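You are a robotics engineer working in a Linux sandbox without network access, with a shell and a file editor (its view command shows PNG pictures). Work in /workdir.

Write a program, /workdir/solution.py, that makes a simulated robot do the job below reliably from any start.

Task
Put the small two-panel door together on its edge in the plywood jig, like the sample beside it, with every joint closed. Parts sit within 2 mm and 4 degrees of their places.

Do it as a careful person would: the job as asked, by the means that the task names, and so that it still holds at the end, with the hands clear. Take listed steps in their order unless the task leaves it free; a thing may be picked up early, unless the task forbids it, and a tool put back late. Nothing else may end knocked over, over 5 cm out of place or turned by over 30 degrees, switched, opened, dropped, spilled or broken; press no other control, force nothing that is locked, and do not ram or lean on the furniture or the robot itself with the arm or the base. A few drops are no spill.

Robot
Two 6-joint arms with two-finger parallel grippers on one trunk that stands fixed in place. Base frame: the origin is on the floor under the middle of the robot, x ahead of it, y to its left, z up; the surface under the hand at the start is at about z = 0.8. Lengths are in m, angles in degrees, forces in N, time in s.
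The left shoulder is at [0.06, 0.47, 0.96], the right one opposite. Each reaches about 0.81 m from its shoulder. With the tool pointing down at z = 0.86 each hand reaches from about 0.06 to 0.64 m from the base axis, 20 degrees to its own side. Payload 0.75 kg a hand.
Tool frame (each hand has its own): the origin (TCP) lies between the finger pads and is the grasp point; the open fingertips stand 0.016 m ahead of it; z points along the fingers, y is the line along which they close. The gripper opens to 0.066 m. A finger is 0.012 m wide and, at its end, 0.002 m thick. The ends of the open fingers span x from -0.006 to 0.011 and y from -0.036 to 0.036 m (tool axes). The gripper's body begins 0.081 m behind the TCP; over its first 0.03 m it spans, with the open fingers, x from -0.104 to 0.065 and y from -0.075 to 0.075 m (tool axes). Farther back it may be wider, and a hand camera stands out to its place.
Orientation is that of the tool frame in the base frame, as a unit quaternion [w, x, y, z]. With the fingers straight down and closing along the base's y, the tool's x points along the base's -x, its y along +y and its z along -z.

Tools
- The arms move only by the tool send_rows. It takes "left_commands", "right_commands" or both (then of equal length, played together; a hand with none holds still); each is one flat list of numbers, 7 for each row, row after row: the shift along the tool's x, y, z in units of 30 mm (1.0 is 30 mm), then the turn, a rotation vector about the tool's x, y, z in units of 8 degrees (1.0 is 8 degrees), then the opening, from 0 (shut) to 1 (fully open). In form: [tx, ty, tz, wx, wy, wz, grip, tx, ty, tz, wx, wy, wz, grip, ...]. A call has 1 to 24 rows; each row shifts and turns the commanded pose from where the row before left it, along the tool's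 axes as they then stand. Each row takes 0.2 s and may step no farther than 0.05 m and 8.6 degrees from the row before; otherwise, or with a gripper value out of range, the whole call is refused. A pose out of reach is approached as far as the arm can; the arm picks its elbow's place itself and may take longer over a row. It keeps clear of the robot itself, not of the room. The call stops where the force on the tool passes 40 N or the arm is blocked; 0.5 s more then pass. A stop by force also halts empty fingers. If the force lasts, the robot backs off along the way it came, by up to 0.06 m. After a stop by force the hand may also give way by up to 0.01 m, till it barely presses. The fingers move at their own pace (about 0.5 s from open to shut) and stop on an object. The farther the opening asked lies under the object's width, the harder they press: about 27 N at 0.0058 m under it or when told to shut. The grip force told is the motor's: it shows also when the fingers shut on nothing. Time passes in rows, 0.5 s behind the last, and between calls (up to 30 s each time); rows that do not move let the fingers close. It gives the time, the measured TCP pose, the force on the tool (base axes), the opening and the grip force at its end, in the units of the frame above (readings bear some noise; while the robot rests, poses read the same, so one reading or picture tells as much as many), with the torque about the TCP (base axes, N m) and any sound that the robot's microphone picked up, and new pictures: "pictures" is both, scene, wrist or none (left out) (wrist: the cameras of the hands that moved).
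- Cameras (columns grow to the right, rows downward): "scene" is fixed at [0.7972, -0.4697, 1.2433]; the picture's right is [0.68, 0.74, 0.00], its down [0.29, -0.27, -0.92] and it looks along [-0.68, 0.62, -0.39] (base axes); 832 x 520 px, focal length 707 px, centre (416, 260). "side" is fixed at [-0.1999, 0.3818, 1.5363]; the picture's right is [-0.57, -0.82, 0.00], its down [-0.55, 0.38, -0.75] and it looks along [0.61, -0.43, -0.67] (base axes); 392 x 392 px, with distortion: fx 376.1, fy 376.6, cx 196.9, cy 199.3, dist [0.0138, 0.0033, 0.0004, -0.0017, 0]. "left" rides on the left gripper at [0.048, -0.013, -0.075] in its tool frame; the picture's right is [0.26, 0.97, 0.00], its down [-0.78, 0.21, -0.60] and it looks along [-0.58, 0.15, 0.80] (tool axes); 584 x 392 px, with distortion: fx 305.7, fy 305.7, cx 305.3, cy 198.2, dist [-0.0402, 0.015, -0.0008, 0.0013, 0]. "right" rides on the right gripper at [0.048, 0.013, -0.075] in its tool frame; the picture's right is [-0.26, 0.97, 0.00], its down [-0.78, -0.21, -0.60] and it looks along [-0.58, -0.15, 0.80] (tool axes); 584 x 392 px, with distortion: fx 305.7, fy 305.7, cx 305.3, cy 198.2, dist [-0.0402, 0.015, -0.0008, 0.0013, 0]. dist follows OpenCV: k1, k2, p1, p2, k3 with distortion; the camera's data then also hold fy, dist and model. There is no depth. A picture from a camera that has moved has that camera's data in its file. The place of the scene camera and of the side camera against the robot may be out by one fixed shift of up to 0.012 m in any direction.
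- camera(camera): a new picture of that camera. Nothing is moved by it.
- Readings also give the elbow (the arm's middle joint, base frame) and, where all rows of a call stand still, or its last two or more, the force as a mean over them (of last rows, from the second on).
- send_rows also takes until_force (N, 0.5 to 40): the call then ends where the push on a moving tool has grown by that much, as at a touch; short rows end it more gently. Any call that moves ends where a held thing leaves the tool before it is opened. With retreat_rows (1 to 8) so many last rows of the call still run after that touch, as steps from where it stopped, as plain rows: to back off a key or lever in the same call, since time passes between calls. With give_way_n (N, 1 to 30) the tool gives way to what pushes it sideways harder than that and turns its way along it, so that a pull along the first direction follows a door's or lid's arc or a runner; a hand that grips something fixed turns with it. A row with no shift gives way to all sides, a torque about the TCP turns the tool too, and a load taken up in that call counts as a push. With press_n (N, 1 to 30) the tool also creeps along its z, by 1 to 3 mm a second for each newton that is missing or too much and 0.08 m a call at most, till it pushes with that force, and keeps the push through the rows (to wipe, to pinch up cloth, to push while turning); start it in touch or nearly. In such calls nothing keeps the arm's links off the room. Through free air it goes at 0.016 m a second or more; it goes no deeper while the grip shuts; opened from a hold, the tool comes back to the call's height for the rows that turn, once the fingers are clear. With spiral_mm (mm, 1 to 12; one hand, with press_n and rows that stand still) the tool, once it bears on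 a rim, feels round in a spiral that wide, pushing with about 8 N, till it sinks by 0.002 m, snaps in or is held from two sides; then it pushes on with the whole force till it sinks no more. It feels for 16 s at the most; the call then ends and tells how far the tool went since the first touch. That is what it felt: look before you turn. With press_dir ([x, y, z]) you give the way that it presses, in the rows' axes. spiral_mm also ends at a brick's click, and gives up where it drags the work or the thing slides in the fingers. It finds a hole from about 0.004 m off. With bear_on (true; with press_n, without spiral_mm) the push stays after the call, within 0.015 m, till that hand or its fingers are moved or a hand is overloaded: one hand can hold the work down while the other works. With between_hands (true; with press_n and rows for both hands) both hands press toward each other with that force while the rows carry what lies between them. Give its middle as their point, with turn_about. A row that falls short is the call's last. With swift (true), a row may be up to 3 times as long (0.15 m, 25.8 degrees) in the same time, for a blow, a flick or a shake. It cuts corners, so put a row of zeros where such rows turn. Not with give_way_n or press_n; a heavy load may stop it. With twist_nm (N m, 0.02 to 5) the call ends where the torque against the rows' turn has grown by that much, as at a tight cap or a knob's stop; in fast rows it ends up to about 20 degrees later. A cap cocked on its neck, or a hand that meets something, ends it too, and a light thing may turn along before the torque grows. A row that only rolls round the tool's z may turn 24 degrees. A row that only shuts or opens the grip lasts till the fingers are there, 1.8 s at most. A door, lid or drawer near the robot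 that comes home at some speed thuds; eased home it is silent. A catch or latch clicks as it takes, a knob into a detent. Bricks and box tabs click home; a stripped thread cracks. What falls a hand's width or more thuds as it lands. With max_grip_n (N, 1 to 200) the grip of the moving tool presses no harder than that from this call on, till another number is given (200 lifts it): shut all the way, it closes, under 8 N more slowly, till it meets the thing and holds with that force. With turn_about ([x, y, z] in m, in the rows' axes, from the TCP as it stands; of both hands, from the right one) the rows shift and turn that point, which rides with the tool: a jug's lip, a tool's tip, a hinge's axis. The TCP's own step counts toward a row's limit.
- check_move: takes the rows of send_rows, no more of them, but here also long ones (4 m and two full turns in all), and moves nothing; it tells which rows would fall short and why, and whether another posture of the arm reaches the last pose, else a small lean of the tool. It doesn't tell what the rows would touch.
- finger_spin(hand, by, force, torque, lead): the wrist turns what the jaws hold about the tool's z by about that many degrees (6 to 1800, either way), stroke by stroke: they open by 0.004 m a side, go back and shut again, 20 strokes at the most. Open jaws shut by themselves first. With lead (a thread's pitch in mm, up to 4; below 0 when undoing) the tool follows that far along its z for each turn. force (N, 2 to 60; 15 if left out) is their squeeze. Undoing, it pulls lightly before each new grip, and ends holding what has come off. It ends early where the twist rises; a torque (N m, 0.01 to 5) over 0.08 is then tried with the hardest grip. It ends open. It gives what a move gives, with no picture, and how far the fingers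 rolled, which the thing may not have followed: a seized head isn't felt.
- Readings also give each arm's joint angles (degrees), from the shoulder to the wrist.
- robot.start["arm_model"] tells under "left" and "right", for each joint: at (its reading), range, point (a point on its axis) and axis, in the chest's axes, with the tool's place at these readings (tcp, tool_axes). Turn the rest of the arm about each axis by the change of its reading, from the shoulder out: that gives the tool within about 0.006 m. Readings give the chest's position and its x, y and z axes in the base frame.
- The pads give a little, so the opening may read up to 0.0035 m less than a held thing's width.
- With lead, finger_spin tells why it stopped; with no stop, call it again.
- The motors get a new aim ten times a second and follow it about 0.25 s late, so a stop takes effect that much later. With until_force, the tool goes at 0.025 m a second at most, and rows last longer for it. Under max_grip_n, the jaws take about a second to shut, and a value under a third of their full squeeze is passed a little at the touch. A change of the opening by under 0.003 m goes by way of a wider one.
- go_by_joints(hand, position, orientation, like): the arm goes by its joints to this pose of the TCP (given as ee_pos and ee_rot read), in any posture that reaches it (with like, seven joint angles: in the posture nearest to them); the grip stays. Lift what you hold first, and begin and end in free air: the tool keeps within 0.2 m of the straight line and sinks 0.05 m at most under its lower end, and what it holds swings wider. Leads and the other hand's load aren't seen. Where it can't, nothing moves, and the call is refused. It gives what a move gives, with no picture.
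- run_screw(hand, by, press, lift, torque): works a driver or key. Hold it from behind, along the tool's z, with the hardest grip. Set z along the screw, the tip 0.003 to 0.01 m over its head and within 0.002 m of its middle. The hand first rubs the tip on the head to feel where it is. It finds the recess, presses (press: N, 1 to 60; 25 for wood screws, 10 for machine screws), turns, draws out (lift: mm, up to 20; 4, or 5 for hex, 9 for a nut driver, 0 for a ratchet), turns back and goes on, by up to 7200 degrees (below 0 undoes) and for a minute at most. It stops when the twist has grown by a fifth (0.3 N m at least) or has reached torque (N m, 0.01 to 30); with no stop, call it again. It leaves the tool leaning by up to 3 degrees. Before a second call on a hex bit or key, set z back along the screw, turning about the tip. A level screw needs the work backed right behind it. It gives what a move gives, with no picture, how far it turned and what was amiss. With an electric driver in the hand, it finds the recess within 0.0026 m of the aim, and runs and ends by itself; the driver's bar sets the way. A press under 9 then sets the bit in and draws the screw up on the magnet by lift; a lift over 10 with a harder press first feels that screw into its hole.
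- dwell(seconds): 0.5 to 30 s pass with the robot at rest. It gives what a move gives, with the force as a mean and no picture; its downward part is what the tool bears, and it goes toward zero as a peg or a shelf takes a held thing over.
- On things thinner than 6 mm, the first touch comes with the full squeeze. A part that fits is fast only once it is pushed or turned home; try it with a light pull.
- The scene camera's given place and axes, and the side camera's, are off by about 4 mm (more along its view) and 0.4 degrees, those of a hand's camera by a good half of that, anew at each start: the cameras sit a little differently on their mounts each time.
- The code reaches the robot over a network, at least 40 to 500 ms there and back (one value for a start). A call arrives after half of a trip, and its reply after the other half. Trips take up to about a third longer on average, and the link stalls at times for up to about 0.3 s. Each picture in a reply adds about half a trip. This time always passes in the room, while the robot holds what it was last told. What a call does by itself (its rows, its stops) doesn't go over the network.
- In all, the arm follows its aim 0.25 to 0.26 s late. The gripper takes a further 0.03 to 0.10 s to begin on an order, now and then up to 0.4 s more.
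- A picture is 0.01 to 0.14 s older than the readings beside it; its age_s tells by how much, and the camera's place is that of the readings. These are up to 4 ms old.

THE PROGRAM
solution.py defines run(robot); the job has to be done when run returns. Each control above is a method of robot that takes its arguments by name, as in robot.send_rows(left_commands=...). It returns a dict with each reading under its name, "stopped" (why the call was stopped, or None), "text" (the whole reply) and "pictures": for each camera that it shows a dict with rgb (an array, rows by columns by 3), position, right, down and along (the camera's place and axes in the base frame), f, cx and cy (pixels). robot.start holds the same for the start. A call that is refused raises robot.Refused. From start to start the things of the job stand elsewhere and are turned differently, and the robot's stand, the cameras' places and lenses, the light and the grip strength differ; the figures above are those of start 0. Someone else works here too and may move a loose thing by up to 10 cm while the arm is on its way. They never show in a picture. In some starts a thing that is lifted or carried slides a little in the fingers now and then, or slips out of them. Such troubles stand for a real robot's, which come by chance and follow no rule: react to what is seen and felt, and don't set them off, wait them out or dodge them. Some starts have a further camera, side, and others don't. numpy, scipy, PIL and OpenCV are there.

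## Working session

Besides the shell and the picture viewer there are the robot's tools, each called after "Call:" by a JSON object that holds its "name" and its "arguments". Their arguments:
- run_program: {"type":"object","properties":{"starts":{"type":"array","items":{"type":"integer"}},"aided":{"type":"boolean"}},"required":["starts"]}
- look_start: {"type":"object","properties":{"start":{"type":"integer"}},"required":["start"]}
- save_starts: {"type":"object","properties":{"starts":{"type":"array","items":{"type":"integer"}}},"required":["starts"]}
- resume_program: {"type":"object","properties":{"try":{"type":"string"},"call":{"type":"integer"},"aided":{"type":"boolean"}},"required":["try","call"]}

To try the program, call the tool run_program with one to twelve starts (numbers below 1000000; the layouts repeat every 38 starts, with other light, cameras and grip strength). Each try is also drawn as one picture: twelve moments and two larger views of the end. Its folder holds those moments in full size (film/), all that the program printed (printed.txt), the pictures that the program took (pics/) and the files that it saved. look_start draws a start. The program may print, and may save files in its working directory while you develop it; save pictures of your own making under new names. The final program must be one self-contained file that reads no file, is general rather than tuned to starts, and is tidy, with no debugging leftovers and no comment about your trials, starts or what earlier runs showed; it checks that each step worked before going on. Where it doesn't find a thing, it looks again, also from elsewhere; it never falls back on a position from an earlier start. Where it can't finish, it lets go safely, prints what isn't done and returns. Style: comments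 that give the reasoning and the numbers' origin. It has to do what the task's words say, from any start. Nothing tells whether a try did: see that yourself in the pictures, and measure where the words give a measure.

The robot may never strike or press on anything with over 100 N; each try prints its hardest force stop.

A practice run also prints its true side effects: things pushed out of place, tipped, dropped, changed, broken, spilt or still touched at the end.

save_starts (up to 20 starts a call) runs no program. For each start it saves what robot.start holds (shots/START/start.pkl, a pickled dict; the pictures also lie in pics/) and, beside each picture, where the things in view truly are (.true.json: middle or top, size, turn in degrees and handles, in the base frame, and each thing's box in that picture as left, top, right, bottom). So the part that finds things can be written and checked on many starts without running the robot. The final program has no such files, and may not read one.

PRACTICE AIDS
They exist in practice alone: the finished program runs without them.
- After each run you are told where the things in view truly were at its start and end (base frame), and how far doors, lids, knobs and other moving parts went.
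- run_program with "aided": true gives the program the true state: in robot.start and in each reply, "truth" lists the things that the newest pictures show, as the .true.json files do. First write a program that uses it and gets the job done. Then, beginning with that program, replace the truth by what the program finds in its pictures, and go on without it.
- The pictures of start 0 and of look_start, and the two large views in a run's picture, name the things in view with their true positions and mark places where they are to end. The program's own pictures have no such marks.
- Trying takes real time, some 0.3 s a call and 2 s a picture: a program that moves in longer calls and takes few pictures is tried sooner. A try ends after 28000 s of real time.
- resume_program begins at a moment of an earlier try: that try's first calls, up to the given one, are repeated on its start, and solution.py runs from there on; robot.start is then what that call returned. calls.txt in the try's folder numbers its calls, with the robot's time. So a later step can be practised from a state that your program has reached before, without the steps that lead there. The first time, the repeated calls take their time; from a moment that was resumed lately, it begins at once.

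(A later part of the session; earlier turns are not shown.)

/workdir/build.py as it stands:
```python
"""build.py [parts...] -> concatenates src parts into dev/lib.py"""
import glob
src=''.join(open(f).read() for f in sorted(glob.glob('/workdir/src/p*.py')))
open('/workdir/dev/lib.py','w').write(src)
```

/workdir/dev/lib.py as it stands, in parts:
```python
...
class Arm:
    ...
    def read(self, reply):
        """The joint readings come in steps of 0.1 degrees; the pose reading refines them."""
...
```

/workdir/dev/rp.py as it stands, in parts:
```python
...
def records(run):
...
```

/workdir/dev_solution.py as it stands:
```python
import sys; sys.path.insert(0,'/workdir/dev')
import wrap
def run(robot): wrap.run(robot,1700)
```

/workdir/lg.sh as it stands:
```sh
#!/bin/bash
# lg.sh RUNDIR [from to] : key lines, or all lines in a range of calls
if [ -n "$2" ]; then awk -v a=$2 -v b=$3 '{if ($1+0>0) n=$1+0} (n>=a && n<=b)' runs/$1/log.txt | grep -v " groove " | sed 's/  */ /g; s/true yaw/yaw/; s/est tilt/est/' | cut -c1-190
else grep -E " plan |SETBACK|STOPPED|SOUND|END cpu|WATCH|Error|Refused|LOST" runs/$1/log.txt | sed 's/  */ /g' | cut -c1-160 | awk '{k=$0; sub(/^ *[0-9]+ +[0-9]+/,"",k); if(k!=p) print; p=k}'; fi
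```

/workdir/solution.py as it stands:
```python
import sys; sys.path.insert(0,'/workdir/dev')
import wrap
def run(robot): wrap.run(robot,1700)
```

```bash
cd /workdir; cat src/pa_job.py; cat dev/wrap.py
```

```text
# --------------------------------------------------------------------------------------
# The job
# --------------------------------------------------------------------------------------

# A part's place in a fixture's axes. Parts go in by stages. `levels` are the heights over the
# place at which the part meets an opening, with tips `span` to either side of its middle.
# A part that is caught somewhere stands 7 mm proud or more; within `slack` it is home.
Seat = collections.namedtuple("Seat", "name stage kind turn fixture place levels span slack")
*SEATS, FAR_SLOT, NEAR_SLOT = [
    Seat(*head, tuple(np.multiply(place, MM)), tuple(np.multiply(levels, MM)), span * MM, slack * MM)
    for *head, place, levels, span, slack in (
        ("bottom stile", 0, STILE, 0, 0, (0, 0, 29.5), (15.6,), 125, 2.5),
        ("cross rail", 1, CROSS_RAIL, 0, 0, (0, 0, 97), (19,), 9, 3),
        ("left rail", 1, END_RAIL, 3, 0, (112.5, 0, 97), (19,), 9, 3),
        ("right rail", 1, END_RAIL, 0, 0, (-112.5, 0, 97), (19,), 9, 3),
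        ("left panel", 2, PANEL, 0, 0, (56, 0, 96.5), (127, 108), 45, 4.5),
        ("right panel", 2, PANEL, 0, 0, (-56, 0, 96.5), (127, 108), 45, 4.5),
        ("top stile", 3, STILE, 1, 0, (0, 0, 164.6), (19,), 112, 1.5),
        ("racked panel", 0, PANEL, 0, 1, (0, -28, 61.5), (31.8, 19.5), 45, 9),
        ("racked panel", 0, PANEL, 0, 1, (0, 28, 61.5), (31.8, 19.5), 45, 9))]
LIFT = 45 * MM
# What a handover costs in the units of the grasp costs.
HANDOVER = 3.0


def nearest_turn(part, T):
    """Of the turns that leave the part the same, the one that brings the pose T nearest to it."""
    return min(SYMMETRIES.get(part.kind, HALF_TURNS), key=lambda turn: np.linalg.norm(step_to(T @ turn, part.T)[3:]))


def misfit(part, T):
    return step_to(T @ nearest_turn(part, T), part.T)


class Job:
    def __init__(self, robot):
        self.cell, self.seated, self.redone = Cell(robot), {}, collections.Counter()
        self.unsure, self.inspected = True, False
        # How many more times the part in hand is taken to its seat before it is put away.
        self.chances = 0

    # ---- What lies where

    def begin(self):
        cell = self.cell
        set_up(cell)
        kinds = [("stile", STILE_BLANK)] * 2 + [("rail", RAIL_BLANK)] * 3
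        cell.lost = [Thing(cell.belief, name, blank, np.eye(4), spread(0, 0)) for name, blank in kinds]
        # The panels are looked for in the two slots of their rack first.
        for slot in (FAR_SLOT, NEAR_SLOT):
            cell.parts.append(Thing(cell.belief, "panel", PANEL, np.eye(4), spread(0, 0)))
            self.assume_in(cell.parts[-1], slot, np.eye(4))

    def take_stock(self, plan):
        """Looks things over: checks the known parts, searches for the others, reviews the seats."""
        cell = self.cell
        views = survey(cell, plan)
        for part in list(cell.parts):
            if not cell.still_there(part, views):
                cell.lose(part)
        find_parts(cell, views)
        if cell.lost:
            views += survey(cell, outskirts(cell))
            find_parts(cell, views)
        for part in cell.parts:
            weigh_grooves(cell, part, views)
        sort_parts(cell)
        self.seated = {seat: part for seat, part in self.seated.items()
                       if part in cell.parts and part.snug and self.is_begun(part, seat)}
        # Nothing is built on a missing bottom stile, and the top one goes on last.
        if SEATS[0] not in self.seated:
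            self.seated = {}
        elif len(self.seated) < len(SEATS) or not self.will_do(self.seated[SEATS[-1]], SEATS[-1]):
            self.seated.pop(SEATS[-1], None)
        trace("stock", cell.parts, cell.lost, [seat.name for seat in self.seated])

    def place_of(self, seat):
        """The seat's pose; the door stands where the bottom stile has come to lie in the jig."""
        base = self.cell.fixtures[seat.fixture].T
        if seat.stage and SEATS[0] in self.seated:
            play = np.array([MM, MM, 0, 0, 0, 0.45 * DEG])
            base = nudge(base, misfit(self.seated[SEATS[0]], self.place_of(SEATS[0])).clip(-play, play))
        return base @ pose(p=seat.place) @ HALF_TURNS[seat.turn]

    def assume_in(self, part, seat, turn):
        """Takes the part to stand in the seat, give or take its play, until pictures say more."""
        fixture = self.cell.fixtures[seat.fixture]
        part.put(inverse(fixture.T) @ self.place_of(seat) @ turn, spread(0.5, 0.4), fixture)
        part.attach(None)
        part.snug = True

    def is_begun(self, part, seat):
        """Whether the part stands in the seat, if proud or leaning as far as the jig lets it."""
        step = np.abs(misfit(part, self.place_of(seat)))
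        return part.kind is seat.kind and step[:2].max() < 4 * MM + 0.13 * seat.place[2] \
            and step[2] < 10 * MM and step[3:].max() < 10 * DEG

    def is_home(self, part, seat):
        step = misfit(part, self.place_of(seat))
        proud = step[2] + abs(step[3:] @ self.place_of(seat)[:3, 1]) * seat.span
        return max(proud, *np.abs(step[:2]) - 0.5 * MM) < seat.slack and np.abs(step[3:]).max() < 4 * DEG

    def will_do(self, part, seat):
        """A part that still isn't home after two more goes is left so."""
        return self.is_home(part, seat) or (self.redone[seat] >= 2 and self.is_begun(part, seat))

    def open_seats(self):
        empty = [seat for seat in SEATS if seat not in self.seated]
        return [seat for seat in empty if seat.stage == empty[0].stage]

    def loose_parts(self):
        return [part for part in self.cell.parts if part not in self.seated.values()]

    def in_the_way(self, part, T, rise, margin):
        """The loose parts that the part would come near on its way up from the pose T."""
        swept = [(part.shape.bulk, moved(T, height * EZ)) for height in np.arange(5 * MM, rise, 8 * MM)]
        return [other for other in self.loose_parts() if other is not part
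                and distance(apply(other.T, other.shape.skin), swept).min() < margin]

    # ---- Choosing what to do

    def lift_for(self, part):
        """Enough to get the part out of whatever it stands in."""
        x, y, _ = np.abs(apply(inverse(self.cell.fixtures[0].T), part.T[None, :3, 3])[0])
        return 135 * MM if part.shape is PANEL and x < 0.13 and y < 0.02 else LIFT

    def taking_costs(self, arm, part, lenient):
        choice = grasps(part.kind)
        return choice.costs + reach_cost(self.cell, arm, part, part.T @ choice.poses, choice.widths,
                                         self.lift_for(part), lenient)

    def placing_costs(self, arm, part, seat, choice, lenient=0):
        """For each of the part's like poses in the seat, and each grasp."""
        return np.array([reach_cost(self.cell, arm, part, self.place_of(seat) @ turn @ choice.poses,
                                    choice.widths, seat.levels[0] + 16 * MM, lenient)
                         for turn in SYMMETRIES[part.kind]])

    def onward(self, arm, part, seats):
        """Grasps for the arm to take the part over with: such as place it, else such as pass it back."""
        choice = grasps(part.kind)
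        placing = np.min([self.placing_costs(arm, part, seat, choice).min(0) for seat in seats], 0)
        return Grasps(*map(np.concatenate, zip(some(choice, choice.costs + placing, 200, self.cell.rng),
                                               some(choice, choice.costs + 8, 100, self.cell.rng))))

    def best_start(self, part, seat, lenient):
        """The cheapest way to pick the part up for the seat: its cost, the arm and the grasp."""
        choice, best = grasps(part.kind), (np.inf, None, None, None)
        taking = {arm: self.taking_costs(arm, part, lenient) for arm in self.cell.arms}
        for arm, cost in taking.items():
            # Chance keeps a grasp that has failed from being tried over and over.
            cost = cost + self.placing_costs(arm, part, seat, choice).min(0) + self.cell.rng.uniform(0, 0.2, len(cost))
            if cost.min() < best[0]:
                best = cost.min(), arm, choice.poses[cost.argmin()], choice.widths[cost.argmin()]
        for arm, cost in taking.items():
            if cost.min() + HANDOVER + 0.5 < best[0]:
                onward = self.onward(arm.mate, part, [seat])
                for G, width, first in zip(*some(choice, cost, 14, self.cell.rng)):
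                    total = first + HANDOVER + min(20, (onward.costs + apart_cost(G, width, onward)).min())
                    if total < best[0]:
                        best = total, arm, G, width
        return best

    def advance(self, seats):
        """Takes up a part for one of these seats, or one that is in the way."""
        cell, loose = self.cell, self.loose_parts()
        pairs = [(seat, part) for seat, part in itertools.product(seats, loose) if part.kind is seat.kind]
        if not pairs:
            raise Setback(f"no {seats[0].name} is to be found")
        for seat, part in pairs:
            if self.is_begun(part, seat):
                return self.settle(part, seat)
        for lenient in (0, 2):
            options = []
            for seat, part in pairs:
                blocking = self.in_the_way(part, part.T, LIFT, -MM) \
                    + self.in_the_way(part, self.place_of(seat), seat.levels[0] + 30 * MM, 3 * MM)
                parts, cell.parts = cell.parts, [other for other in cell.parts if other not in blocking]
                cost, *start = self.best_start(part, seat, lenient)
                cell.parts = parts
                options.append((cost + 4 * len(blocking), seat, part, start, blocking))
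            cost, seat, part, (arm, G, width), blocking = min(options, key=lambda option: option[0])
            if np.isfinite(cost):
                break
        else:
            # No hand gets at it; the part that lies nearest may be what hinders it.
            blocking = sorted((other for other in loose if other is not part and not other.snug),
                              key=lambda other: distance(apply(other.T, other.shape.skin), [part.solid], 1).min())[:1]
        trace("plan", seat.name, part, cost, arm and arm.side, blocking)
        if blocking:
            return self.take_away(max(blocking, key=lambda other: other.T[2, 3]))
        if arm is None:
            raise Setback(f"no hand gets at the {part.name}")
        self.chances = 2
        return pick_up(cell, arm, part, G, width, self.lift_for(part))

    def plain_grasps(self, part, count):
        """The best few ways to take hold of the part, wherever it is to go: cost, arm, grasp, width."""
        for lenient in (0, 2):
            starts = [(cost, arm, G, width) for arm in self.cell.arms for G, width, cost in zip(*some(
                grasps(part.kind), self.taking_costs(arm, part, lenient), count, self.cell.rng))]
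            if starts:
                return sorted(starts, key=lambda start: start[0])
        raise Setback(f"no hand gets at the {part.name}")

    # ---- Doing it

    def take_away(self, part):
        """Picks up a part that is in the way, if possible so that it can be put down as it is held."""
        _, arm, G, width = min(self.plain_grasps(part, 5), key=lambda start: start[0] + min(
            10, resting_place(self.cell, start[1], part, *start[2:])[0]))
        self.chances = 0
        pick_up(self.cell, arm, part, G, width, self.lift_for(part))

    def put_away(self, arm):
        """Lays the load on the bench. A panel goes back into its rack: flat, no hand could take it."""
        cell, part = self.cell, arm.load
        if part.shape is PANEL:
            return self.deliver(arm, [slot for slot in (FAR_SLOT, NEAR_SLOT) if not any(
                self.is_begun(other, slot) for other in cell.parts if other is not part)])
        for _ in range(3):
            cost, *place = resting_place(cell, arm, part, inverse(part.local), arm.width)
            if np.isfinite(cost):
                return put_down(cell, arm, *place)
            hand_over(cell, arm, some(grasps(part.kind), grasps(part.kind).costs, 200, cell.rng))
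            arm = arm.mate
        raise Setback(f"no place is found for the {part.name}")

    def identify(self, arm):
        """Makes sure which part the load is, and which way round."""
        part = arm.load
        for _ in range(4):
            if part.shape is not part.kind:
                show_side(self.cell, arm, (1, -1)[(np.abs(part.grooves) + self.cell.rng.random(2)).argmin()])
                sort_parts(self.cell)

    def deliver(self, arm, seats):
        """Puts the load into one of these seats, by way of the other hand if need be."""
        part = arm.load
        for _ in range(4):
            held = Grasps(inverse(part.local)[None], np.array([arm.width]), None)
            costs = np.array([self.placing_costs(arm, part, seat, held, lenient=2)[:, 0] for seat in seats])
            trace("deliver", arm.side, [seat.name for seat in seats], costs.ravel())
            if np.isfinite(costs.min()):
                seat, turn = np.unravel_index(costs.argmin(), costs.shape)
                return self.insert(arm, seats[seat], SYMMETRIES[part.kind][turn], begun=False)
            hand_over(self.cell, arm, self.onward(arm.mate, part, seats))
            arm = arm.mate
        raise Setback(f"no hand can bring the {part.name} to its place")

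    def settle(self, part, seat):
        """Takes hold of a part that stands in its seat but isn't home, and eases it home."""
        trace("plan", "settle", seat.name, part)
        if self.will_do(part, seat):
            self.seated[seat], part.snug = part, True
            return
        self.redone[seat] += 1
        _, arm, G, width = self.plain_grasps(part, 1)[0]
        self.cell.park(arm.mate)
        close_on(self.cell, arm, part, G, width)
        self.chances = 1
        self.insert(arm, seat, nearest_turn(part, self.place_of(seat)), begun=True)

    def insert(self, arm, seat, turn, begun):
        cell, part = self.cell, arm.load
        neighbours = [other for below, other in self.seated.items() if below.stage == min(seat.stage - 1, 1)]
        insertion = Insertion(cell, arm, seat, lambda: self.place_of(seat) @ turn, neighbours)
        insertion.run(begun)
        let_go(arm)
        self.assume_in(part, seat, turn)
        if not cell.still_there(part, cell.look(*insertion.lookers)):
            raise Setback(f"the {seat.name} has not stayed in its place")
        if seat in SEATS and self.will_do(part, seat):
            self.seated[seat] = part
        trace("placed", seat.name, part, seat in self.seated)

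    def inspect(self):
        """The top stile lies down on the rails' shoulders only if every joint under it is closed."""
        cell, top = self.cell, self.seated[SEATS[-1]]
        if not (cell.still_there(top, survey(cell, round_the_door(cell))) and self.will_do(top, SEATS[-1])):
            raise Setback("the door is not square and closed")
        self.inspected = True

    def next_step(self):
        """Does whatever is due; gives False when nothing is."""
        cell = self.cell
        holder = next((arm for arm in cell.arms if arm.load), None)
        if holder:
            self.chances -= 1
            sort_parts(cell)
            if self.chances >= 0:
                self.identify(holder)
            seats = [seat for seat in self.open_seats() if seat.kind is holder.load.kind]
            if seats and self.chances >= 0:
                self.deliver(holder, seats)
            else:
                self.put_away(holder)
        elif self.unsure:
            self.take_stock(whole_bench(cell))
            self.unsure = False
        elif self.open_seats():
            self.inspected = False
            self.advance(self.open_seats())
        elif not self.inspected:
            self.inspect()
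        else:
            return False
        return True

    def work(self):
        """A clean job takes 16 steps; a dozen setbacks mean that it will not get done."""
        setbacks = 0
        for _ in range(80):
            try:
                if not self.next_step():
                    return
            except Setback as setback:
                print(f"Setback: {setback}.")
                trace("SETBACK", setback)
                withdraw(self.cell)
                self.unsure, setbacks = True, setbacks + 1
                if setbacks > 12:
                    return

    def finish(self):
        """Leaves the hands empty and clear, and says what is not done."""
        cell = self.cell
        for arm in cell.arms * 2:
            try:
                if arm.load:
                    self.put_away(arm)
            except Setback:
                withdraw(cell)
        for arm in cell.arms:
            with contextlib.suppress(Setback):
                if arm.load:
                    lower_and_let_go(arm)
                cell.park(arm)
        missing = [seat.name for seat in SEATS if seat not in self.seated
                   or (seat is SEATS[-1] and not self.is_home(self.seated[seat], seat))]
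        print(f"Not done; not in place: {', '.join(missing)}." if missing else "The door is together.")


def run(robot):
    job = Job(robot)
    try:
        job.begin()
    except Setback as setback:
        print(f"Nothing is done: {setback}.")
        return
    job.work()
    job.finish()
"""Runs the job with logging, overlays, a record of replies and a watchdog."""
import os; os.environ['OPENBLAS_NUM_THREADS']='1'
import shutil, traceback
from dev import *
S=dict(job=None,robot=None,n=0,draw=True)
def fmt(w):
    if isinstance(w,Thing): return '%s#%d'%(w.name,w.span.start//6)
    if isinstance(w,list): return '['+' '.join(fmt(x) for x in w)+']'
    return '%.2f'%w if isinstance(w,float) else str(w)
def in_jig(T): return inverse(S['job'].cell.fixtures[0].T)@T
NAMES={'stile':('door stile',),'rail':('end rail','cross rail'),'panel':('raised panel',)}
def where(part):
    T=in_jig(part.T); r=S['robot']; out='at %s rv %s'%(T[:3,3]*1000,Rotation.from_matrix(T[:3,:3]).as_rotvec()/DEG)
    ts=[t for t in (r.last.get('truth') or []) if t['name'] in NAMES[part.name]]
    if ts and S.get('jig') is not None:
        P=[(inverse(S['jig'])@tpose(t)) for t in ts]; k=np.argmin([np.linalg.norm(p[:3,3]-T[:3,3]) for p in P])
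        out+=' ERR %s true yaw %s tilt %s est tilt %.1f'%((T[:3,3]-P[k][:3,3])*1000,ts[k]['yaw'],ts[k]['tilt'],np.degrees(np.arccos(np.clip(T[2,2],-1,1))))
    return out
def groove_truth(part,side):
    ts=[t for t in (S['robot'].last.get('truth') or []) if t['name'] in NAMES[part.name]]
    if not ts or S.get('jig') is None: return ''
    T=S['jig']@in_jig(part.T); t=min(ts,key=lambda t:np.linalg.norm(T[:3,3]-t['centre']))
    return 'TRUE %s yaw %s tilt %s axis %s'%(t['name'],t['yaw'],t['tilt'],side*T[:3,2 if part.name=='stile' else 0])
def tr(*a):
    r=S['robot']; extra=''
    if a[0]=='track': a=(a[0],a[1],'/'.join('%.2f'%v for v in a[2]),'' if a[3] else 'LOST','col',float(a[4]))
    if a[0]=='candidate' and a[2]<.55: return
    if a[0]=='groove': extra=groove_truth(a[1],a[2])
    if a[0] in('track','placed'): extra=where([w for w in a if isinstance(w,Thing)][0])
    if a[0]=='stock': extra=''.join('\n      %s %s %s %s'%(fmt(p),[k for k,v in vars(lib).items() if v is p.kind][0]+'?'*(p.kind is not p.shape),getattr(p,'grooves',''),where(p)) for p in a[1])
    log('%3d %5.0f'%(r.n,r.last.get('t',0)),*map(fmt,a),extra)
class Recorder:
    def __init__(s,robot):
        s.robot,s.start,s.Refused,s.n,s.last=robot,robot.start,robot.Refused,0,robot.start; s.keep('start',{},robot.start)
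    def keep(s,name,kw,o):
        if S.get('replay'): return
        o=dict(o,pictures={k:{a:b for a,b in p.items() if a!='rgb'} for k,p in (o.get('pictures') or {}).items()})
        pickle.dump((name,kw,o),open('rec.pkl','ab'))
    def __getattr__(s,name):
        def f(**kw):
            o=getattr(s.robot,name)(**kw); s.n+=1; s.keep(name,kw,o); s.last=dict(o,t=o.get('t',s.last.get('t',0)),truth=o.get('truth') or (None if o.get('pictures') else s.last.get('truth')))
            if o.get('stopped'): tr('STOPPED',o['stopped'],o['text'][:300].replace('\n',' | '))
            elif 'thud' in o['text'] or 'sound' in o['text']: tr('SOUND',[l for l in o['text'].split('\n') if 'thud' in l or 'sound' in l])
            return o
        return f
def hook():
    lib.trace=tr
    _v=Cell.view
    def view(s,name,picture):
        v=_v(s,name,picture); v.rgb=picture['rgb']; v.name=name; v.n=S['robot'].n; return v
    Cell.view=view
    _t=Cell.track
    def track(s,part,views,*a,**k):
        o=_t(s,part,views,*a,**k)
        if S['draw'] and len(views)<4:
            os.makedirs('ov',exist_ok=True)
            for v in views: cv2.imwrite('ov/%03d_%s.jpg'%(v.n,v.name),draw(v,v.rgb,s.fixtures+s.parts,2,hidden=False),[cv2.IMWRITE_JPEG_QUALITY,85])
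        return o
    Cell.track=track
    _i=Job.__init__
    def init(s,robot): S['job']=s; _i(s,robot)
    Job.__init__=init
def run(robot,limit=1500):
    if not S.get('replay'): watchdog(limit); shutil.copy('/workdir/dev/lib.py','lib_used.py')
    S['robot']=robot=Recorder(robot); hook(); t0=time.process_time()
    tj=[t for t in robot.start.get('truth') or [] if t['name']=='sample door']
    if tj: S['jig']=pose(rot(90*DEG*EZ),(tj[0]['centre'][0]-.045,tj[0]['centre'][1]-.3,.8))
    try: lib.run(robot)
    except Exception: log(traceback.format_exc()); raise
    finally: tr('END cpu',time.process_time()-t0)
```

```bash
cd /workdir; cp -r src src_bak_0515; python - <<'E'
s=open('src/p1_geometry.py').read()
doc='''"""Puts the small two-panel door together on its edge in the plywood jig.

The order follows from the joints: the bottom stile into the jig, the three rails into its
mortises, the two panels down the rails' grooves, and the top stile onto the tenons.

The joints have half a millimetre of play, while the arms' readings are out by millimetres and
degrees. So the known shapes of the fixtures and parts are fitted to the edges in every picture,
and one Kalman filter keeps the poses of all things, cameras and arms consistent with them.
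Each step is checked by the fingers' gap, the arm's height and new pictures. When a check fails,
the robot frees its hands, looks the bench over again and goes on from what it finds there.
"""

'''
open('src/p1_geometry.py','w').write(doc+s)
E
python build.py; python finalize.py; head -20 solution.py
```

```text
2133 lines, longest 127
"""Puts the small two-panel door together on its edge in the plywood jig.

The order follows from the joints: the bottom stile into the jig, the three rails into its
mortises, the two panels down the rails' grooves, and the top stile onto the tenons.

The joints have half a millimetre of play, while the arms' readings are out by millimetres and
degrees. So the known shapes of the fixtures and parts are fitted to the edges in every picture,
and one Kalman filter keeps the poses of all things, cameras and arms consistent with them.
Each step is checked by the fingers' gap, the arm's height and new pictures. When a check fails,
the robot frees its hands, looks the bench over again and goes on from what it finds there.
"""

import collections
import contextlib
import functools
import itertools

import cv2
import numpy as np
from scipy.spatial.transform import Rotation
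```

Call:
{"name": "run_program", "arguments": {"starts": [62,63]}}

```text
start 62: the program ran to its end; ended at 649 s after 211 calls; force stops 0; side effects: none; picture: runs/021_start62/film.png
truly, at the start (base frame, m): door stile middle [0.341, -0.017, 0.817], turned -94.0 degrees; end rail middle [0.466, -0.251, 0.809], turned -170.0 degrees; end rail middle [0.424, -0.334, 0.809], turned 95.0 degrees; cross rail middle [0.263, -0.35, 0.809], turned 21.0 degrees; raised panel middle [0.282, 0.22, 0.861], turned -90.0 degrees; raised panel middle [0.338, 0.22, 0.861], turned -90.0 degrees; door stile middle [0.239, -0.019, 0.817], turned -91.0 degrees; sample door middle [0.445, 0.27, 0.897], turned -90.0 degrees; dyed maple slat middle [0.56, -0.545, 0.828], turned -89.0 degrees
truly, at the end (base frame, m): door stile middle [0.4, -0.031, 0.829], turned -90.0 degrees; end rail middle [0.4, -0.143, 0.897], turned 90.0 degrees; end rail middle [0.4, 0.082, 0.897], turned -90.0 degrees; cross rail middle [0.4, -0.03, 0.897], turned 90.0 degrees; raised panel middle [0.4, 0.025, 0.896], turned 90.0 degrees; raised panel middle [0.4, -0.086, 0.896], turned 90.0 degrees; door stile middle [0.4, -0.03, 0.964], turned -90.0 degrees; sample door middle [0.445, 0.27, 0.897], turned -90.0 degrees; dyed maple slat middle [0.56, -0.545, 0.828], turned -89.0 degrees
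Setback: the rail is not where it was.
Setback: the right arm was stopped (stopped in row 9 (right hand): the held thing left the tool; the commanded pose is now the measured one).
The door is together.

start 63: the program ran to its end; ended at 526 s after 188 calls; force stops 0; side effects: none; picture: runs/021_start63/film.png
truly, at the start (base frame, m): door stile middle [0.33, -0.057, 0.817], turned -79.0 degrees; end rail middle [0.415, -0.412, 0.809], turned 119.0 degrees; end rail middle [0.423, -0.487, 0.809], turned 115.0 degrees; cross rail middle [0.501, -0.33, 0.836], turned -85.0 degrees; raised panel middle [0.282, 0.17, 0.861], turned -90.0 degrees; raised panel middle [0.338, 0.17, 0.861], turned -90.0 degrees; door stile middle [0.243, -0.072, 0.817], turned -95.0 degrees; sample door middle [0.445, 0.22, 0.897], turned -90.0 degrees; paper-wrapped board middle [0.702, 0.012, 0.815], turned -90.0 degrees; small pigeonhole drawer middle [0.75, 0.04, 0.857], turned -178.0 degrees
truly, at the end (base frame, m): door stile middle [0.4, -0.08, 0.829], turned 90.0 degrees; end rail middle [0.4, -0.193, 0.897], turned 90.0 degrees; end rail middle [0.401, 0.033, 0.897], turned -90.0 degrees; cross rail middle [0.4, -0.08, 0.897], turned -90.0 degrees; raised panel middle [0.4, -0.137, 0.896], turned -90.0 degrees; raised panel middle [0.401, -0.025, 0.896], turned 90.0 degrees; door stile middle [0.4, -0.08, 0.964], turned 90.0 degrees; sample door middle [0.445, 0.22, 0.897], turned -90.0 degrees; dyed maple slat middle [0.56, -0.595, 0.828], turned -90.0 degrees
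The door is together.
```

```bash
cd /workdir; cp solution.py solution_fallback1.py; cp dev_solution.py solution.py; cat dev/rp.py dev/gs.py dev/dev.py; cat dev/mock.py
```

```text
"""Records of runs: replies with their pictures; a robot that replays them."""
import pickle,glob,cv2,os
def records(run):
    f=open(f'/workdir/runs/{run}/rec.pkl','rb'); out=[]
    try:
        for _ in range(100000): out.append(pickle.load(f))
    except (EOFError,pickle.UnpicklingError): pass
    files={c:sorted(glob.glob(f'/workdir/runs/{run}/pics/*_{c}.png'),key=lambda f:int(os.path.basename(f).split('_')[0])) for c in('left','right','scene','side')}
    for _,_,o in out:
        for c,p in o['pictures'].items(): p['file']=files[c].pop(0) if files[c] else None
    return out
def loaded(o): return dict(o,pictures={c:dict(p,rgb=cv2.imread(p['file'])[...,::-1].copy()) for c,p in o['pictures'].items()})
def pic(run,n,cam): return records(run)[n][2]['pictures'][cam]['file']
class End(BaseException): pass
class Replay:
    Refused=RuntimeError
    def __init__(s,run,upto=10**9): s.rec=records(run); s.start=loaded(s.rec[0][2]); s.n=0; s.upto=upto; s.off=0
    def __getattr__(s,name):
        def f(**kw):
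            s.n+=1
            if s.n>=len(s.rec) or s.n>s.upto: raise End
            nm,k,o=s.rec[s.n]
            if k!=kw and not s.off:
                import numpy as np
                if nm!=name or k.keys()!=kw.keys() or any(len(k[a])!=len(kw[a]) or np.abs(np.subtract(k[a],kw[a])).max()>1e-3 for a in k if 'comm' in a): s.off=s.n; print('diverged at',s.n)
            return loaded(o)
        return f
import glob,re,sys,numpy as np
rows=[]
for f in sorted(g for r in sys.argv[1:] for g in glob.glob(f'/workdir/runs/{r}_start*/log.txt')):
    for l in open(f):
        m=re.match(r'\s*(\d+)\s+\d+ groove (\w+)#\d+ (-?1) (\w+) (\S+) (\S+) (\S+) (\d+) TRUE (.*) yaw (\S+) tilt (\S+) axis \[(.*)\]',l)
        if not m: continue
        n,nm,side,cam,w,r,room,cnt,tn,yaw,tilt,ax=m.groups(); ax=np.array(ax.split(),float); yaw=np.radians(float(yaw)); tilt=float(tilt)
        if tn=='cross rail': g=1
        elif nm=='rail':
            d=ax[:2]@[np.cos(yaw),np.sin(yaw)]
            if abs(d)<.5: continue
            g=int(d>0)
        else:
            if 45<tilt<135: continue
            g=int(ax[2]*np.cos(np.radians(tilt))>0)
        rows.append((g,float(w),float(r),float(room),int(cnt),cam=='scene',nm=='rail',int(f.split('start')[1].split('/')[0]),int(n)))
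R=np.array(rows); e=[0,.5,.6,.7,.75,.8,.85,.9,.93,.96,1,1.05,1.3,9]; print(' '*22,np.array(e[1:]))
np.set_printoptions(linewidth=200,formatter={'int':lambda v:'%4d'%v})
for lo,hi in((2.3,3),(3,3.6),(3.6,5),(5,99)):
  for room in(0,1):
    for g in(1,0):
        k=(R[:,0]==g)&(R[:,1]>lo)&(R[:,1]<=hi)&((R[:,3]>.9)==room)&(R[:,6]==1); print('w%.1f room%d groove%d    '%(lo,room,g),np.histogram(R[k,2],e)[0])
np.set_printoptions(suppress=True,precision=2)
print(R[(R[:,1]>2.8)&(((R[:,0]==0)&(R[:,2]<.88))|((R[:,0]==1)&(R[:,2]>.88)))][:50])
"""Development helpers: recording, truth, drawing."""
import pickle, numpy as np, cv2, sys, time
np.set_printoptions(linewidth=220,suppress=True,precision=2)
sys.path.insert(0,'/workdir')
from mont import mont
import lib
from lib import *
U=np.array([1e3,1e3,1e3,57.3,57.3,57.3])
def log(*a): print(*a,file=open('log.txt','a'))
import os, threading
def watchdog(seconds):
    def stop(): log('WATCHDOG'); os._exit(3)
    t=threading.Timer(seconds,stop); t.daemon=True; t.start()
class Rec:
    def __init__(s,robot,limit=600): watchdog(limit); s.robot=robot; s.start=robot.start; s.calls=[]; s.Refused=robot.Refused; s.truth=robot.start.get('truth')
    def __getattr__(s,name):
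        def f(**kw):
            o=getattr(s.robot,name)(**kw); s.calls.append((name,kw,o)); s.last=o
            if o.get('truth'): s.truth=o['truth']
            return o
        return f
    def save(s): pickle.dump((s.start,s.calls),open('rec.pkl','wb'))
KIND={'door stile':STILE,'end rail':END_RAIL,'cross rail':CROSS_RAIL,'raised panel':PANEL,'sample door':SAMPLE}
def tpose(t): return pose(rot(t['yaw']*DEG*EZ)@rot(t['tilt']*DEG*EX),t['centre'])
def truth_things(bl,truth):
    x,y,_=[t for t in truth if t['name']=='sample door'][0]['centre']; R=rot(90*DEG*EZ); flat=np.array([2*MM,2*MM,0,0,0,.5*DEG])
    fx=[Thing(bl,'jig',JIG,pose(R,[x-.045,y-.3,.8]),flat*0),Thing(bl,'prack',PANEL_RACK,pose(R,[x-.135,y-.05,.8]),flat),Thing(bl,'rrack',RAIL_RACK,pose(p=[x-.09,y-.535,.8]),flat),Thing(bl,'sample',SAMPLE,pose(R,[x,y,.8]),flat)]
    parts=[Thing(bl,t['name'],KIND[t['name']],tpose(t),spread(1,1)) for t in truth if t['name'] in KIND and t['name']!='sample door']
    return fx,parts
def draw(view,rgb,things,scale=2,solids=None,hidden=True):
    im=rgb[...,::-1].copy()
    if hidden: im[view.hidden,0]=np.minimum(im[view.hidden,0],200)+40
    im=cv2.resize(im,None,fx=scale,fy=scale,interpolation=cv2.INTER_CUBIC); solids=solids or [t.solid for t in things]
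    for t in things:
        for p in view.outline(t.shape,t.T,solids,4)[2]: dot(im,p,scale)
    return im
def dot(im,p,scale,c=(0,255,0),r=6): cv2.circle(im,tuple(np.round(((p+.5)*scale-.5)*8).astype(int)),r,c,-1,cv2.LINE_AA,3)
def seeded(robot,cls=None,views=5):
    """cell with things from the truth, arms calibrated"""
    c=(cls or Cell)(robot); c.fixtures,c.parts=truth_things(c.belief,robot.start['truth']); j=c.fixtures[0].T[:3,3]
    c.furniture.append((np.array([box((102,600),(-231,415),(0,31)),box((120,200),(-785,-245),(0,34)),box((235,600),2000,(0,150))]),pose(p=j)))
    for n in('scene','left','right'):
        v=c.view(n,robot.start['pictures'][n]); log(n,c.match(v.camera,[(v,t) for t in c.fixtures],.65))
    for a in c.arms: c.park(a)
    for a in c.arms:
        seen=[a.q]
        for k in range(views):
            Q=c.viewpoints(a,j+[0,0.05*(1 if a.side=='left' else -1),0.03],0.22,0.35,0.049)
            q=Q[np.argmax(np.linalg.norm(Q[:,None]-np.array(seen),axis=-1).min(1))]; seen.append(q)
            c.travel(a,q,margin=0.045); v=c.look(a)
            log(a.side,len(Q),q/DEG,'err',(a.q-q)/DEG,'bias',a.bias/DEG)
            for p in c.parts: c.track(p,v,spread(0,0))
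        c.park(a)
    return c
def tr(robot,thing):
    ts=[t for t in robot.truth if t['name']==thing.name]
    if not ts: return None
    t=min(ts,key=lambda t:np.linalg.norm(t['centre']-thing.T[:3,3])); return t['centre'],t['yaw'],t['tilt'],t['foot_top_z']
def est(thing):
    T=thing.T; return T[:3,3].round(4).tolist(),round(np.degrees(np.arctan2(T[1,0],T[0,0])),1),round(np.degrees(np.arccos(T[2,2])),1)
"""Logic and planning test with vision switched off: python mock.py STARTS [-v] [-fP]  (P: chance of a failure)"""
import os; os.environ['OPENBLAS_NUM_THREADS']='1'
from dev import *
from stub import Stub
watchdog(560)
V_='-v' in sys.argv; PF=float(([a[2:] for a in sys.argv if a.startswith('-f')]+[0])[0]); RN=np.random.default_rng(1)
def fmt(w):
    if isinstance(w,Thing): return w.name
    if isinstance(w,list): return str([fmt(x) for x in w])
    return '%.2f'%w if isinstance(w,float) else str(w)
lib.trace=lambda *a:(V_ or a[0] in('plan','deliver','observer')) and print('  ',*map(fmt,a))
Cell.views=lambda s,r,least=0:[]; Cell.track=lambda *a,**k:RN.random()>=PF; Cell.coloured=lambda *a:0; Insertion.doubt=lambda s:0.0006
def read(s,reply,_r=Arm.read):
    _r(s,reply)
    if s.gap<1e-4: s.gap=s.w
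Arm.read=read
_c=lib.close_on
def close_on(cell,arm,part,G,w): arm.w=w-.0007; _c(cell,arm,part,G,w)
lib.close_on=close_on
_s=lib.show_side
def show_side(cell,arm,side):
    q=arm.q; _s(cell,arm,side); print('   shown',side,(arm.q-q)/DEG); arm.load.grooves=np.array([9.,9. if arm.load.kind is CROSS_RAIL else -9.])
lib.show_side=show_side
lib.SAG*=0; lib.FRICTION*=0
for n in [a for a in sys.argv[1:] if a[0]!='-']:
    c,V,off=pickle.load(open(f'/tmp/found{n}.pkl','rb')); r=Stub(n); c.robot=r; c.spare=itertools.cycle(c.spare); c.lost=[]
    for a in c.arms: a.robot=r; a.opened=OPEN; a.read(r.start); a.guess_aim(spread(0,0)); a.doubt*=0
    for f in c.fixtures: f.shape=[s for nm,s,_ in STATION if nm==f.name][0]
    for p in c.parts: p.blank=p.shape=p.kind={'stile':STILE_BLANK,'rail':RAIL_BLANK,'panel':PANEL}[p.name]; p.snug=p.name=='panel'; p.grooves=np.zeros(2)
    for p in c.parts[2:]:
        G=tpose(p.truth); k=2 if p.name=='stile' else 0; s=p.T[:3,k]@G[:3,k]
        p.grooves=np.array([9.,1.]) if p.truth['name']=='cross rail' else np.array([9.,-3.])[::int(np.sign(s))]
    sort_parts(c); j=Job(r); j.cell=c
    def survey(cell,plan):
        for a in cell.arms: cell.park(a)
        return []
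    lib.survey=survey; lib.find_parts=lambda *a:0; Cell.still_there=lambda s,p,v:sys._getframe(1).f_code.co_name=='take_stock' or RN.random()>=PF
    t0=time.process_time(); print('start',n); j.work(); j.finish()
    print(' done',len(j.seated),'calls',r.n,'t %.0f cpu %.0f'%(r.t,time.process_time()-t0),flush=True)
```

```bash
cd /workdir/dev; cat > t_oor.py <<'E'
import sys; from rp import *
np.set_printoptions(precision=1,suppress=True,linewidth=170)
for run,n in (('020_start55',131),('019_start46',89)):
    R=records(run)
    for k in (n-1,n):
        name,kw,o=R[k]
        print(run,k,name,{a:(len(b)//7 if isinstance(b,list) else b) for a,b in kw.items()},o['stopped'],o['left_joint angles'],o['right_joint angles'])
    print(o['text'][:700])
    side=[a for a in kw if 'commands' in a][0]; print(np.reshape(kw[side],(-1,7)))
E
python t_oor.py
```

```text
Traceback (most recent call last):
  File "/workdir/dev/t_oor.py", line 2, in <module>
    np.set_printoptions(precision=1,suppress=True,linewidth=170)
    ^^
NameError: name 'np' is not defined
```

```bash
cd /workdir/dev; sed -i '1a import numpy as np' t_oor.py; python t_oor.py; cd ..; ./lg.sh 020_start55 126 134;  ./lg.sh 019_start46 85 92
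```

```text
020_start55 130 send_rows {'right_commands': 22} None [38.0, 28.7, 0.0, 69.2, 18.1, 68.7, -55.4] [26.5, -8.3, 0.0, 68.9, -45.6, 108.0, -6.0]
020_start55 131 send_rows {'right_commands': 22} None [38.0, 28.7, 0.0, 69.2, 18.1, 68.7, -55.4] [31.5, -53.8, 0.0, 91.5, -43.0, 125.8, 13.0]
t: 424.4
left_ee_pos: [0.4506, 0.0914, 0.9681]
left_ee_rot: [0.137, 0.687, 0.701, -0.133]
left_ft_force: [2.0, -0.9, 1.0]
left_ft_torque: [0.1, 0.04, -0.04]
left_finger_gap: 0.022
left_grasp_force: 0.1
left_joint angles: [38.0, 28.7, 0.0, 69.2, 18.1, 68.7, -55.4]
left_elbow: [0.2147, 0.3489, 1.1949]
right_ee_pos: [0.117, -0.5649, 1.2578]
right_ee_rot: [0.225, 0.103, 0.949, -0.194]
right_ft_force: [-0.6, 0.7, 3.0]
right_ft_torque: [0.06, -0.15, 0.12]
right_finger_gap: 0.066
right_grasp_force: 0.1
right_joint angles: [31.5, -53.8, 0.0, 91.5, -43.0, 125.8, 13.0]
right_elbow: [-0.1159, -0.5781, 1.1851]
right hand out of reach, approached as far as the arm can: row 13 (row 13: joint 5 at its end 
[[ 0.8 -0.6  0.1 -0.2  0.2  0.2  1. ]
 [ 0.8 -0.5  0.  -0.2  0.2  0.2  1. ]
 [ 0.9 -0.5  0.  -0.2  0.1  0.3  1. ]
 [ 0.9 -0.4 -0.  -0.2  0.1  0.3  1. ]
 [ 0.9 -0.3 -0.  -0.2  0.1  0.3  1. ]
 [ 0.9 -0.3 -0.1 -0.2  0.1  0.3  1. ]
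 [ 0.9 -0.2 -0.1 -0.1  0.   0.3  1. ]
 [ 1.  -0.1 -0.1 -0.1  0.   0.3  1. ]
 [ 1.   0.  -0.1 -0.1 -0.   0.3  1. ]
 [ 0.7  0.  -0.1  0.  -0.3  0.4  1. ]
 [ 1.2  0.3 -0.2 -0.2  0.2  0.1  1. ]
 [-0.7 -0.5  0.3 -0.1 -0.5  0.4  1. ]
 [-0.8  0.   0.1 -0.2 -0.7  0.4  1. ]
 [-0.5  0.2  0.1 -0.2 -0.4  0.3  1. ]
 [-0.5  0.3  0.1 -0.3 -0.4  0.3  1. ]
 [-0.4  0.4  0.1 -0.4 -0.3  0.4  1. ]
 [-0.4  0.5  0.  -0.5 -0.3  0.4  1. ]
 [-0.2  0.6  0.  -0.6 -0.2  0.5  1. ]
 [-0.1  0.7  0.  -0.6 -0.1  0.5  1. ]
 [ 0.   0.7  0.  -0.7  0.1  0.6  1. ]
 [ 0.2  0.7 -0.  -0.7  0.2  0.6  1. ]
 [ 0.4  0.7 -0.  -0.6  0.4  0.7  1. ]]
019_start46 88 send_rows {'left_commands': 17} None [6.1, -39.2, 0.0, 83.3, 2.0, 107.4, -24.3] [82.3, 30.6, 0.0, 72.5, -40.2, 63.9, -146.6]
019_start46 89 send_rows {'left_commands': 17} None [-20.0, -50.7, 0.0, 89.5, 1.4, 104.6, -24.2] [82.2, 30.6, 0.0, 72.5, -40.2, 63.9, -146.6]
t: 307.3
left_ee_pos: [0.1674, 0.5041, 1.2694]
left_ee_rot: [0.295, 0.041, 0.948, 0.109]
left_ft_force: [-1.1, -0.6, 2.8]
left_ft_torque: [-0.05, 0.21, 0.03]
left_finger_gap: 0.0659
left_grasp_force: 0.1
left_joint angles: [-20.0, -50.7, 0.0, 89.5, 1.4, 104.6, -24.2]
left_elbow: [-0.1231, 0.4031, 1.196]
left hand out of reach, approached as far as the arm can: row 8 (row 8: the arm can't take that pose from this posture; short by 0.022 m and 4.0 degrees)
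right_ee_pos: [0.249, 0.0598, 0.9667]
right_ee_rot: [0.082, 0.802, 0.49, 0.331]
right_ft_force: [0.6, -0.1, -1.7]
right_ft_torque: [-0.05, 0.0, 0.01]
right_finger_gap: 0.0339
right_grasp_force: 28.2
right_joint angles: [82.2, 30.6, 0.0, 72.5
[[ 0.7  0.1 -0.6 -0.6 -0.3 -0.4  1. ]
 [ 0.7  0.2 -0.6 -0.7 -0.3 -0.4  1. ]
 [ 0.8  0.1 -0.6 -0.6 -0.2 -0.4  1. ]
 [ 0.7  0.2 -0.6 -0.6 -0.2 -0.4  1. ]
 [ 0.3  0.1 -0.2 -0.4 -0.  -0.4  1. ]
 [-0.6 -0.1  0.9  0.3  0.5 -0.2  1. ]
 [-0.5 -0.   0.8  0.2  0.5 -0.3  1. ]
 [-0.5 -0.1  0.8  0.2  0.5 -0.3  1. ]
 [-0.5 -0.1  0.8  0.2  0.5 -0.3  1. ]
 [-0.4 -0.1  0.9  0.2  0.5 -0.3  1. ]
 [-0.4 -0.   0.9  0.2  0.5 -0.4  1. ]
 [-0.4 -0.   0.9  0.2  0.6 -0.4  1. ]
 [-0.3 -0.   0.6  0.1  0.4 -0.3  1. ]
 [-0.1 -0.   0.3  0.   0.2 -0.1  1. ]
 [ 0.   0.   0.   0.   0.   0.   1. ]
 [ 0.   0.   0.   0.   0.   0.   1. ]
 [ 0.   0.  -0.1 -0.  -0.1  0.   1. ]]
126 407 push panel#39 -2.85 [ 1. -0.21 0.48 1.41 -0.21 0.48] 0 
129 413 track panel#39 0.71/0.80/0.83 col 1.00 at [55.03 -1.01 97.04] rv [ -0.98 -0.36 179.62] ERR [-0.97 -0.01 1.04] yaw 90.0 tilt 0 est 0.7
129 413 placed left panel panel#39 True at [55.03 -1.01 97.04] rv [ -0.98 -0.36 179.62] ERR [-0.97 -0.01 1.04] yaw 90.0 tilt 0 est 0.7
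129 413 plan right panel panel#38 4.32 left [] 
131 424 SETBACK the right arm was stopped (out of reach) 
 86 298 track rail#37 0.48/0.64/0.63 LOST col 1.00 at [176.1 176.15 167.09] rv [48.26 45.35 36.14] ERR [0.1 0.15 1.09] yaw 143.0 tilt 65 est 65.0
 86 298 SETBACK the rail is not where it was 
 89 307 SETBACK the left arm was stopped (out of reach) 
```

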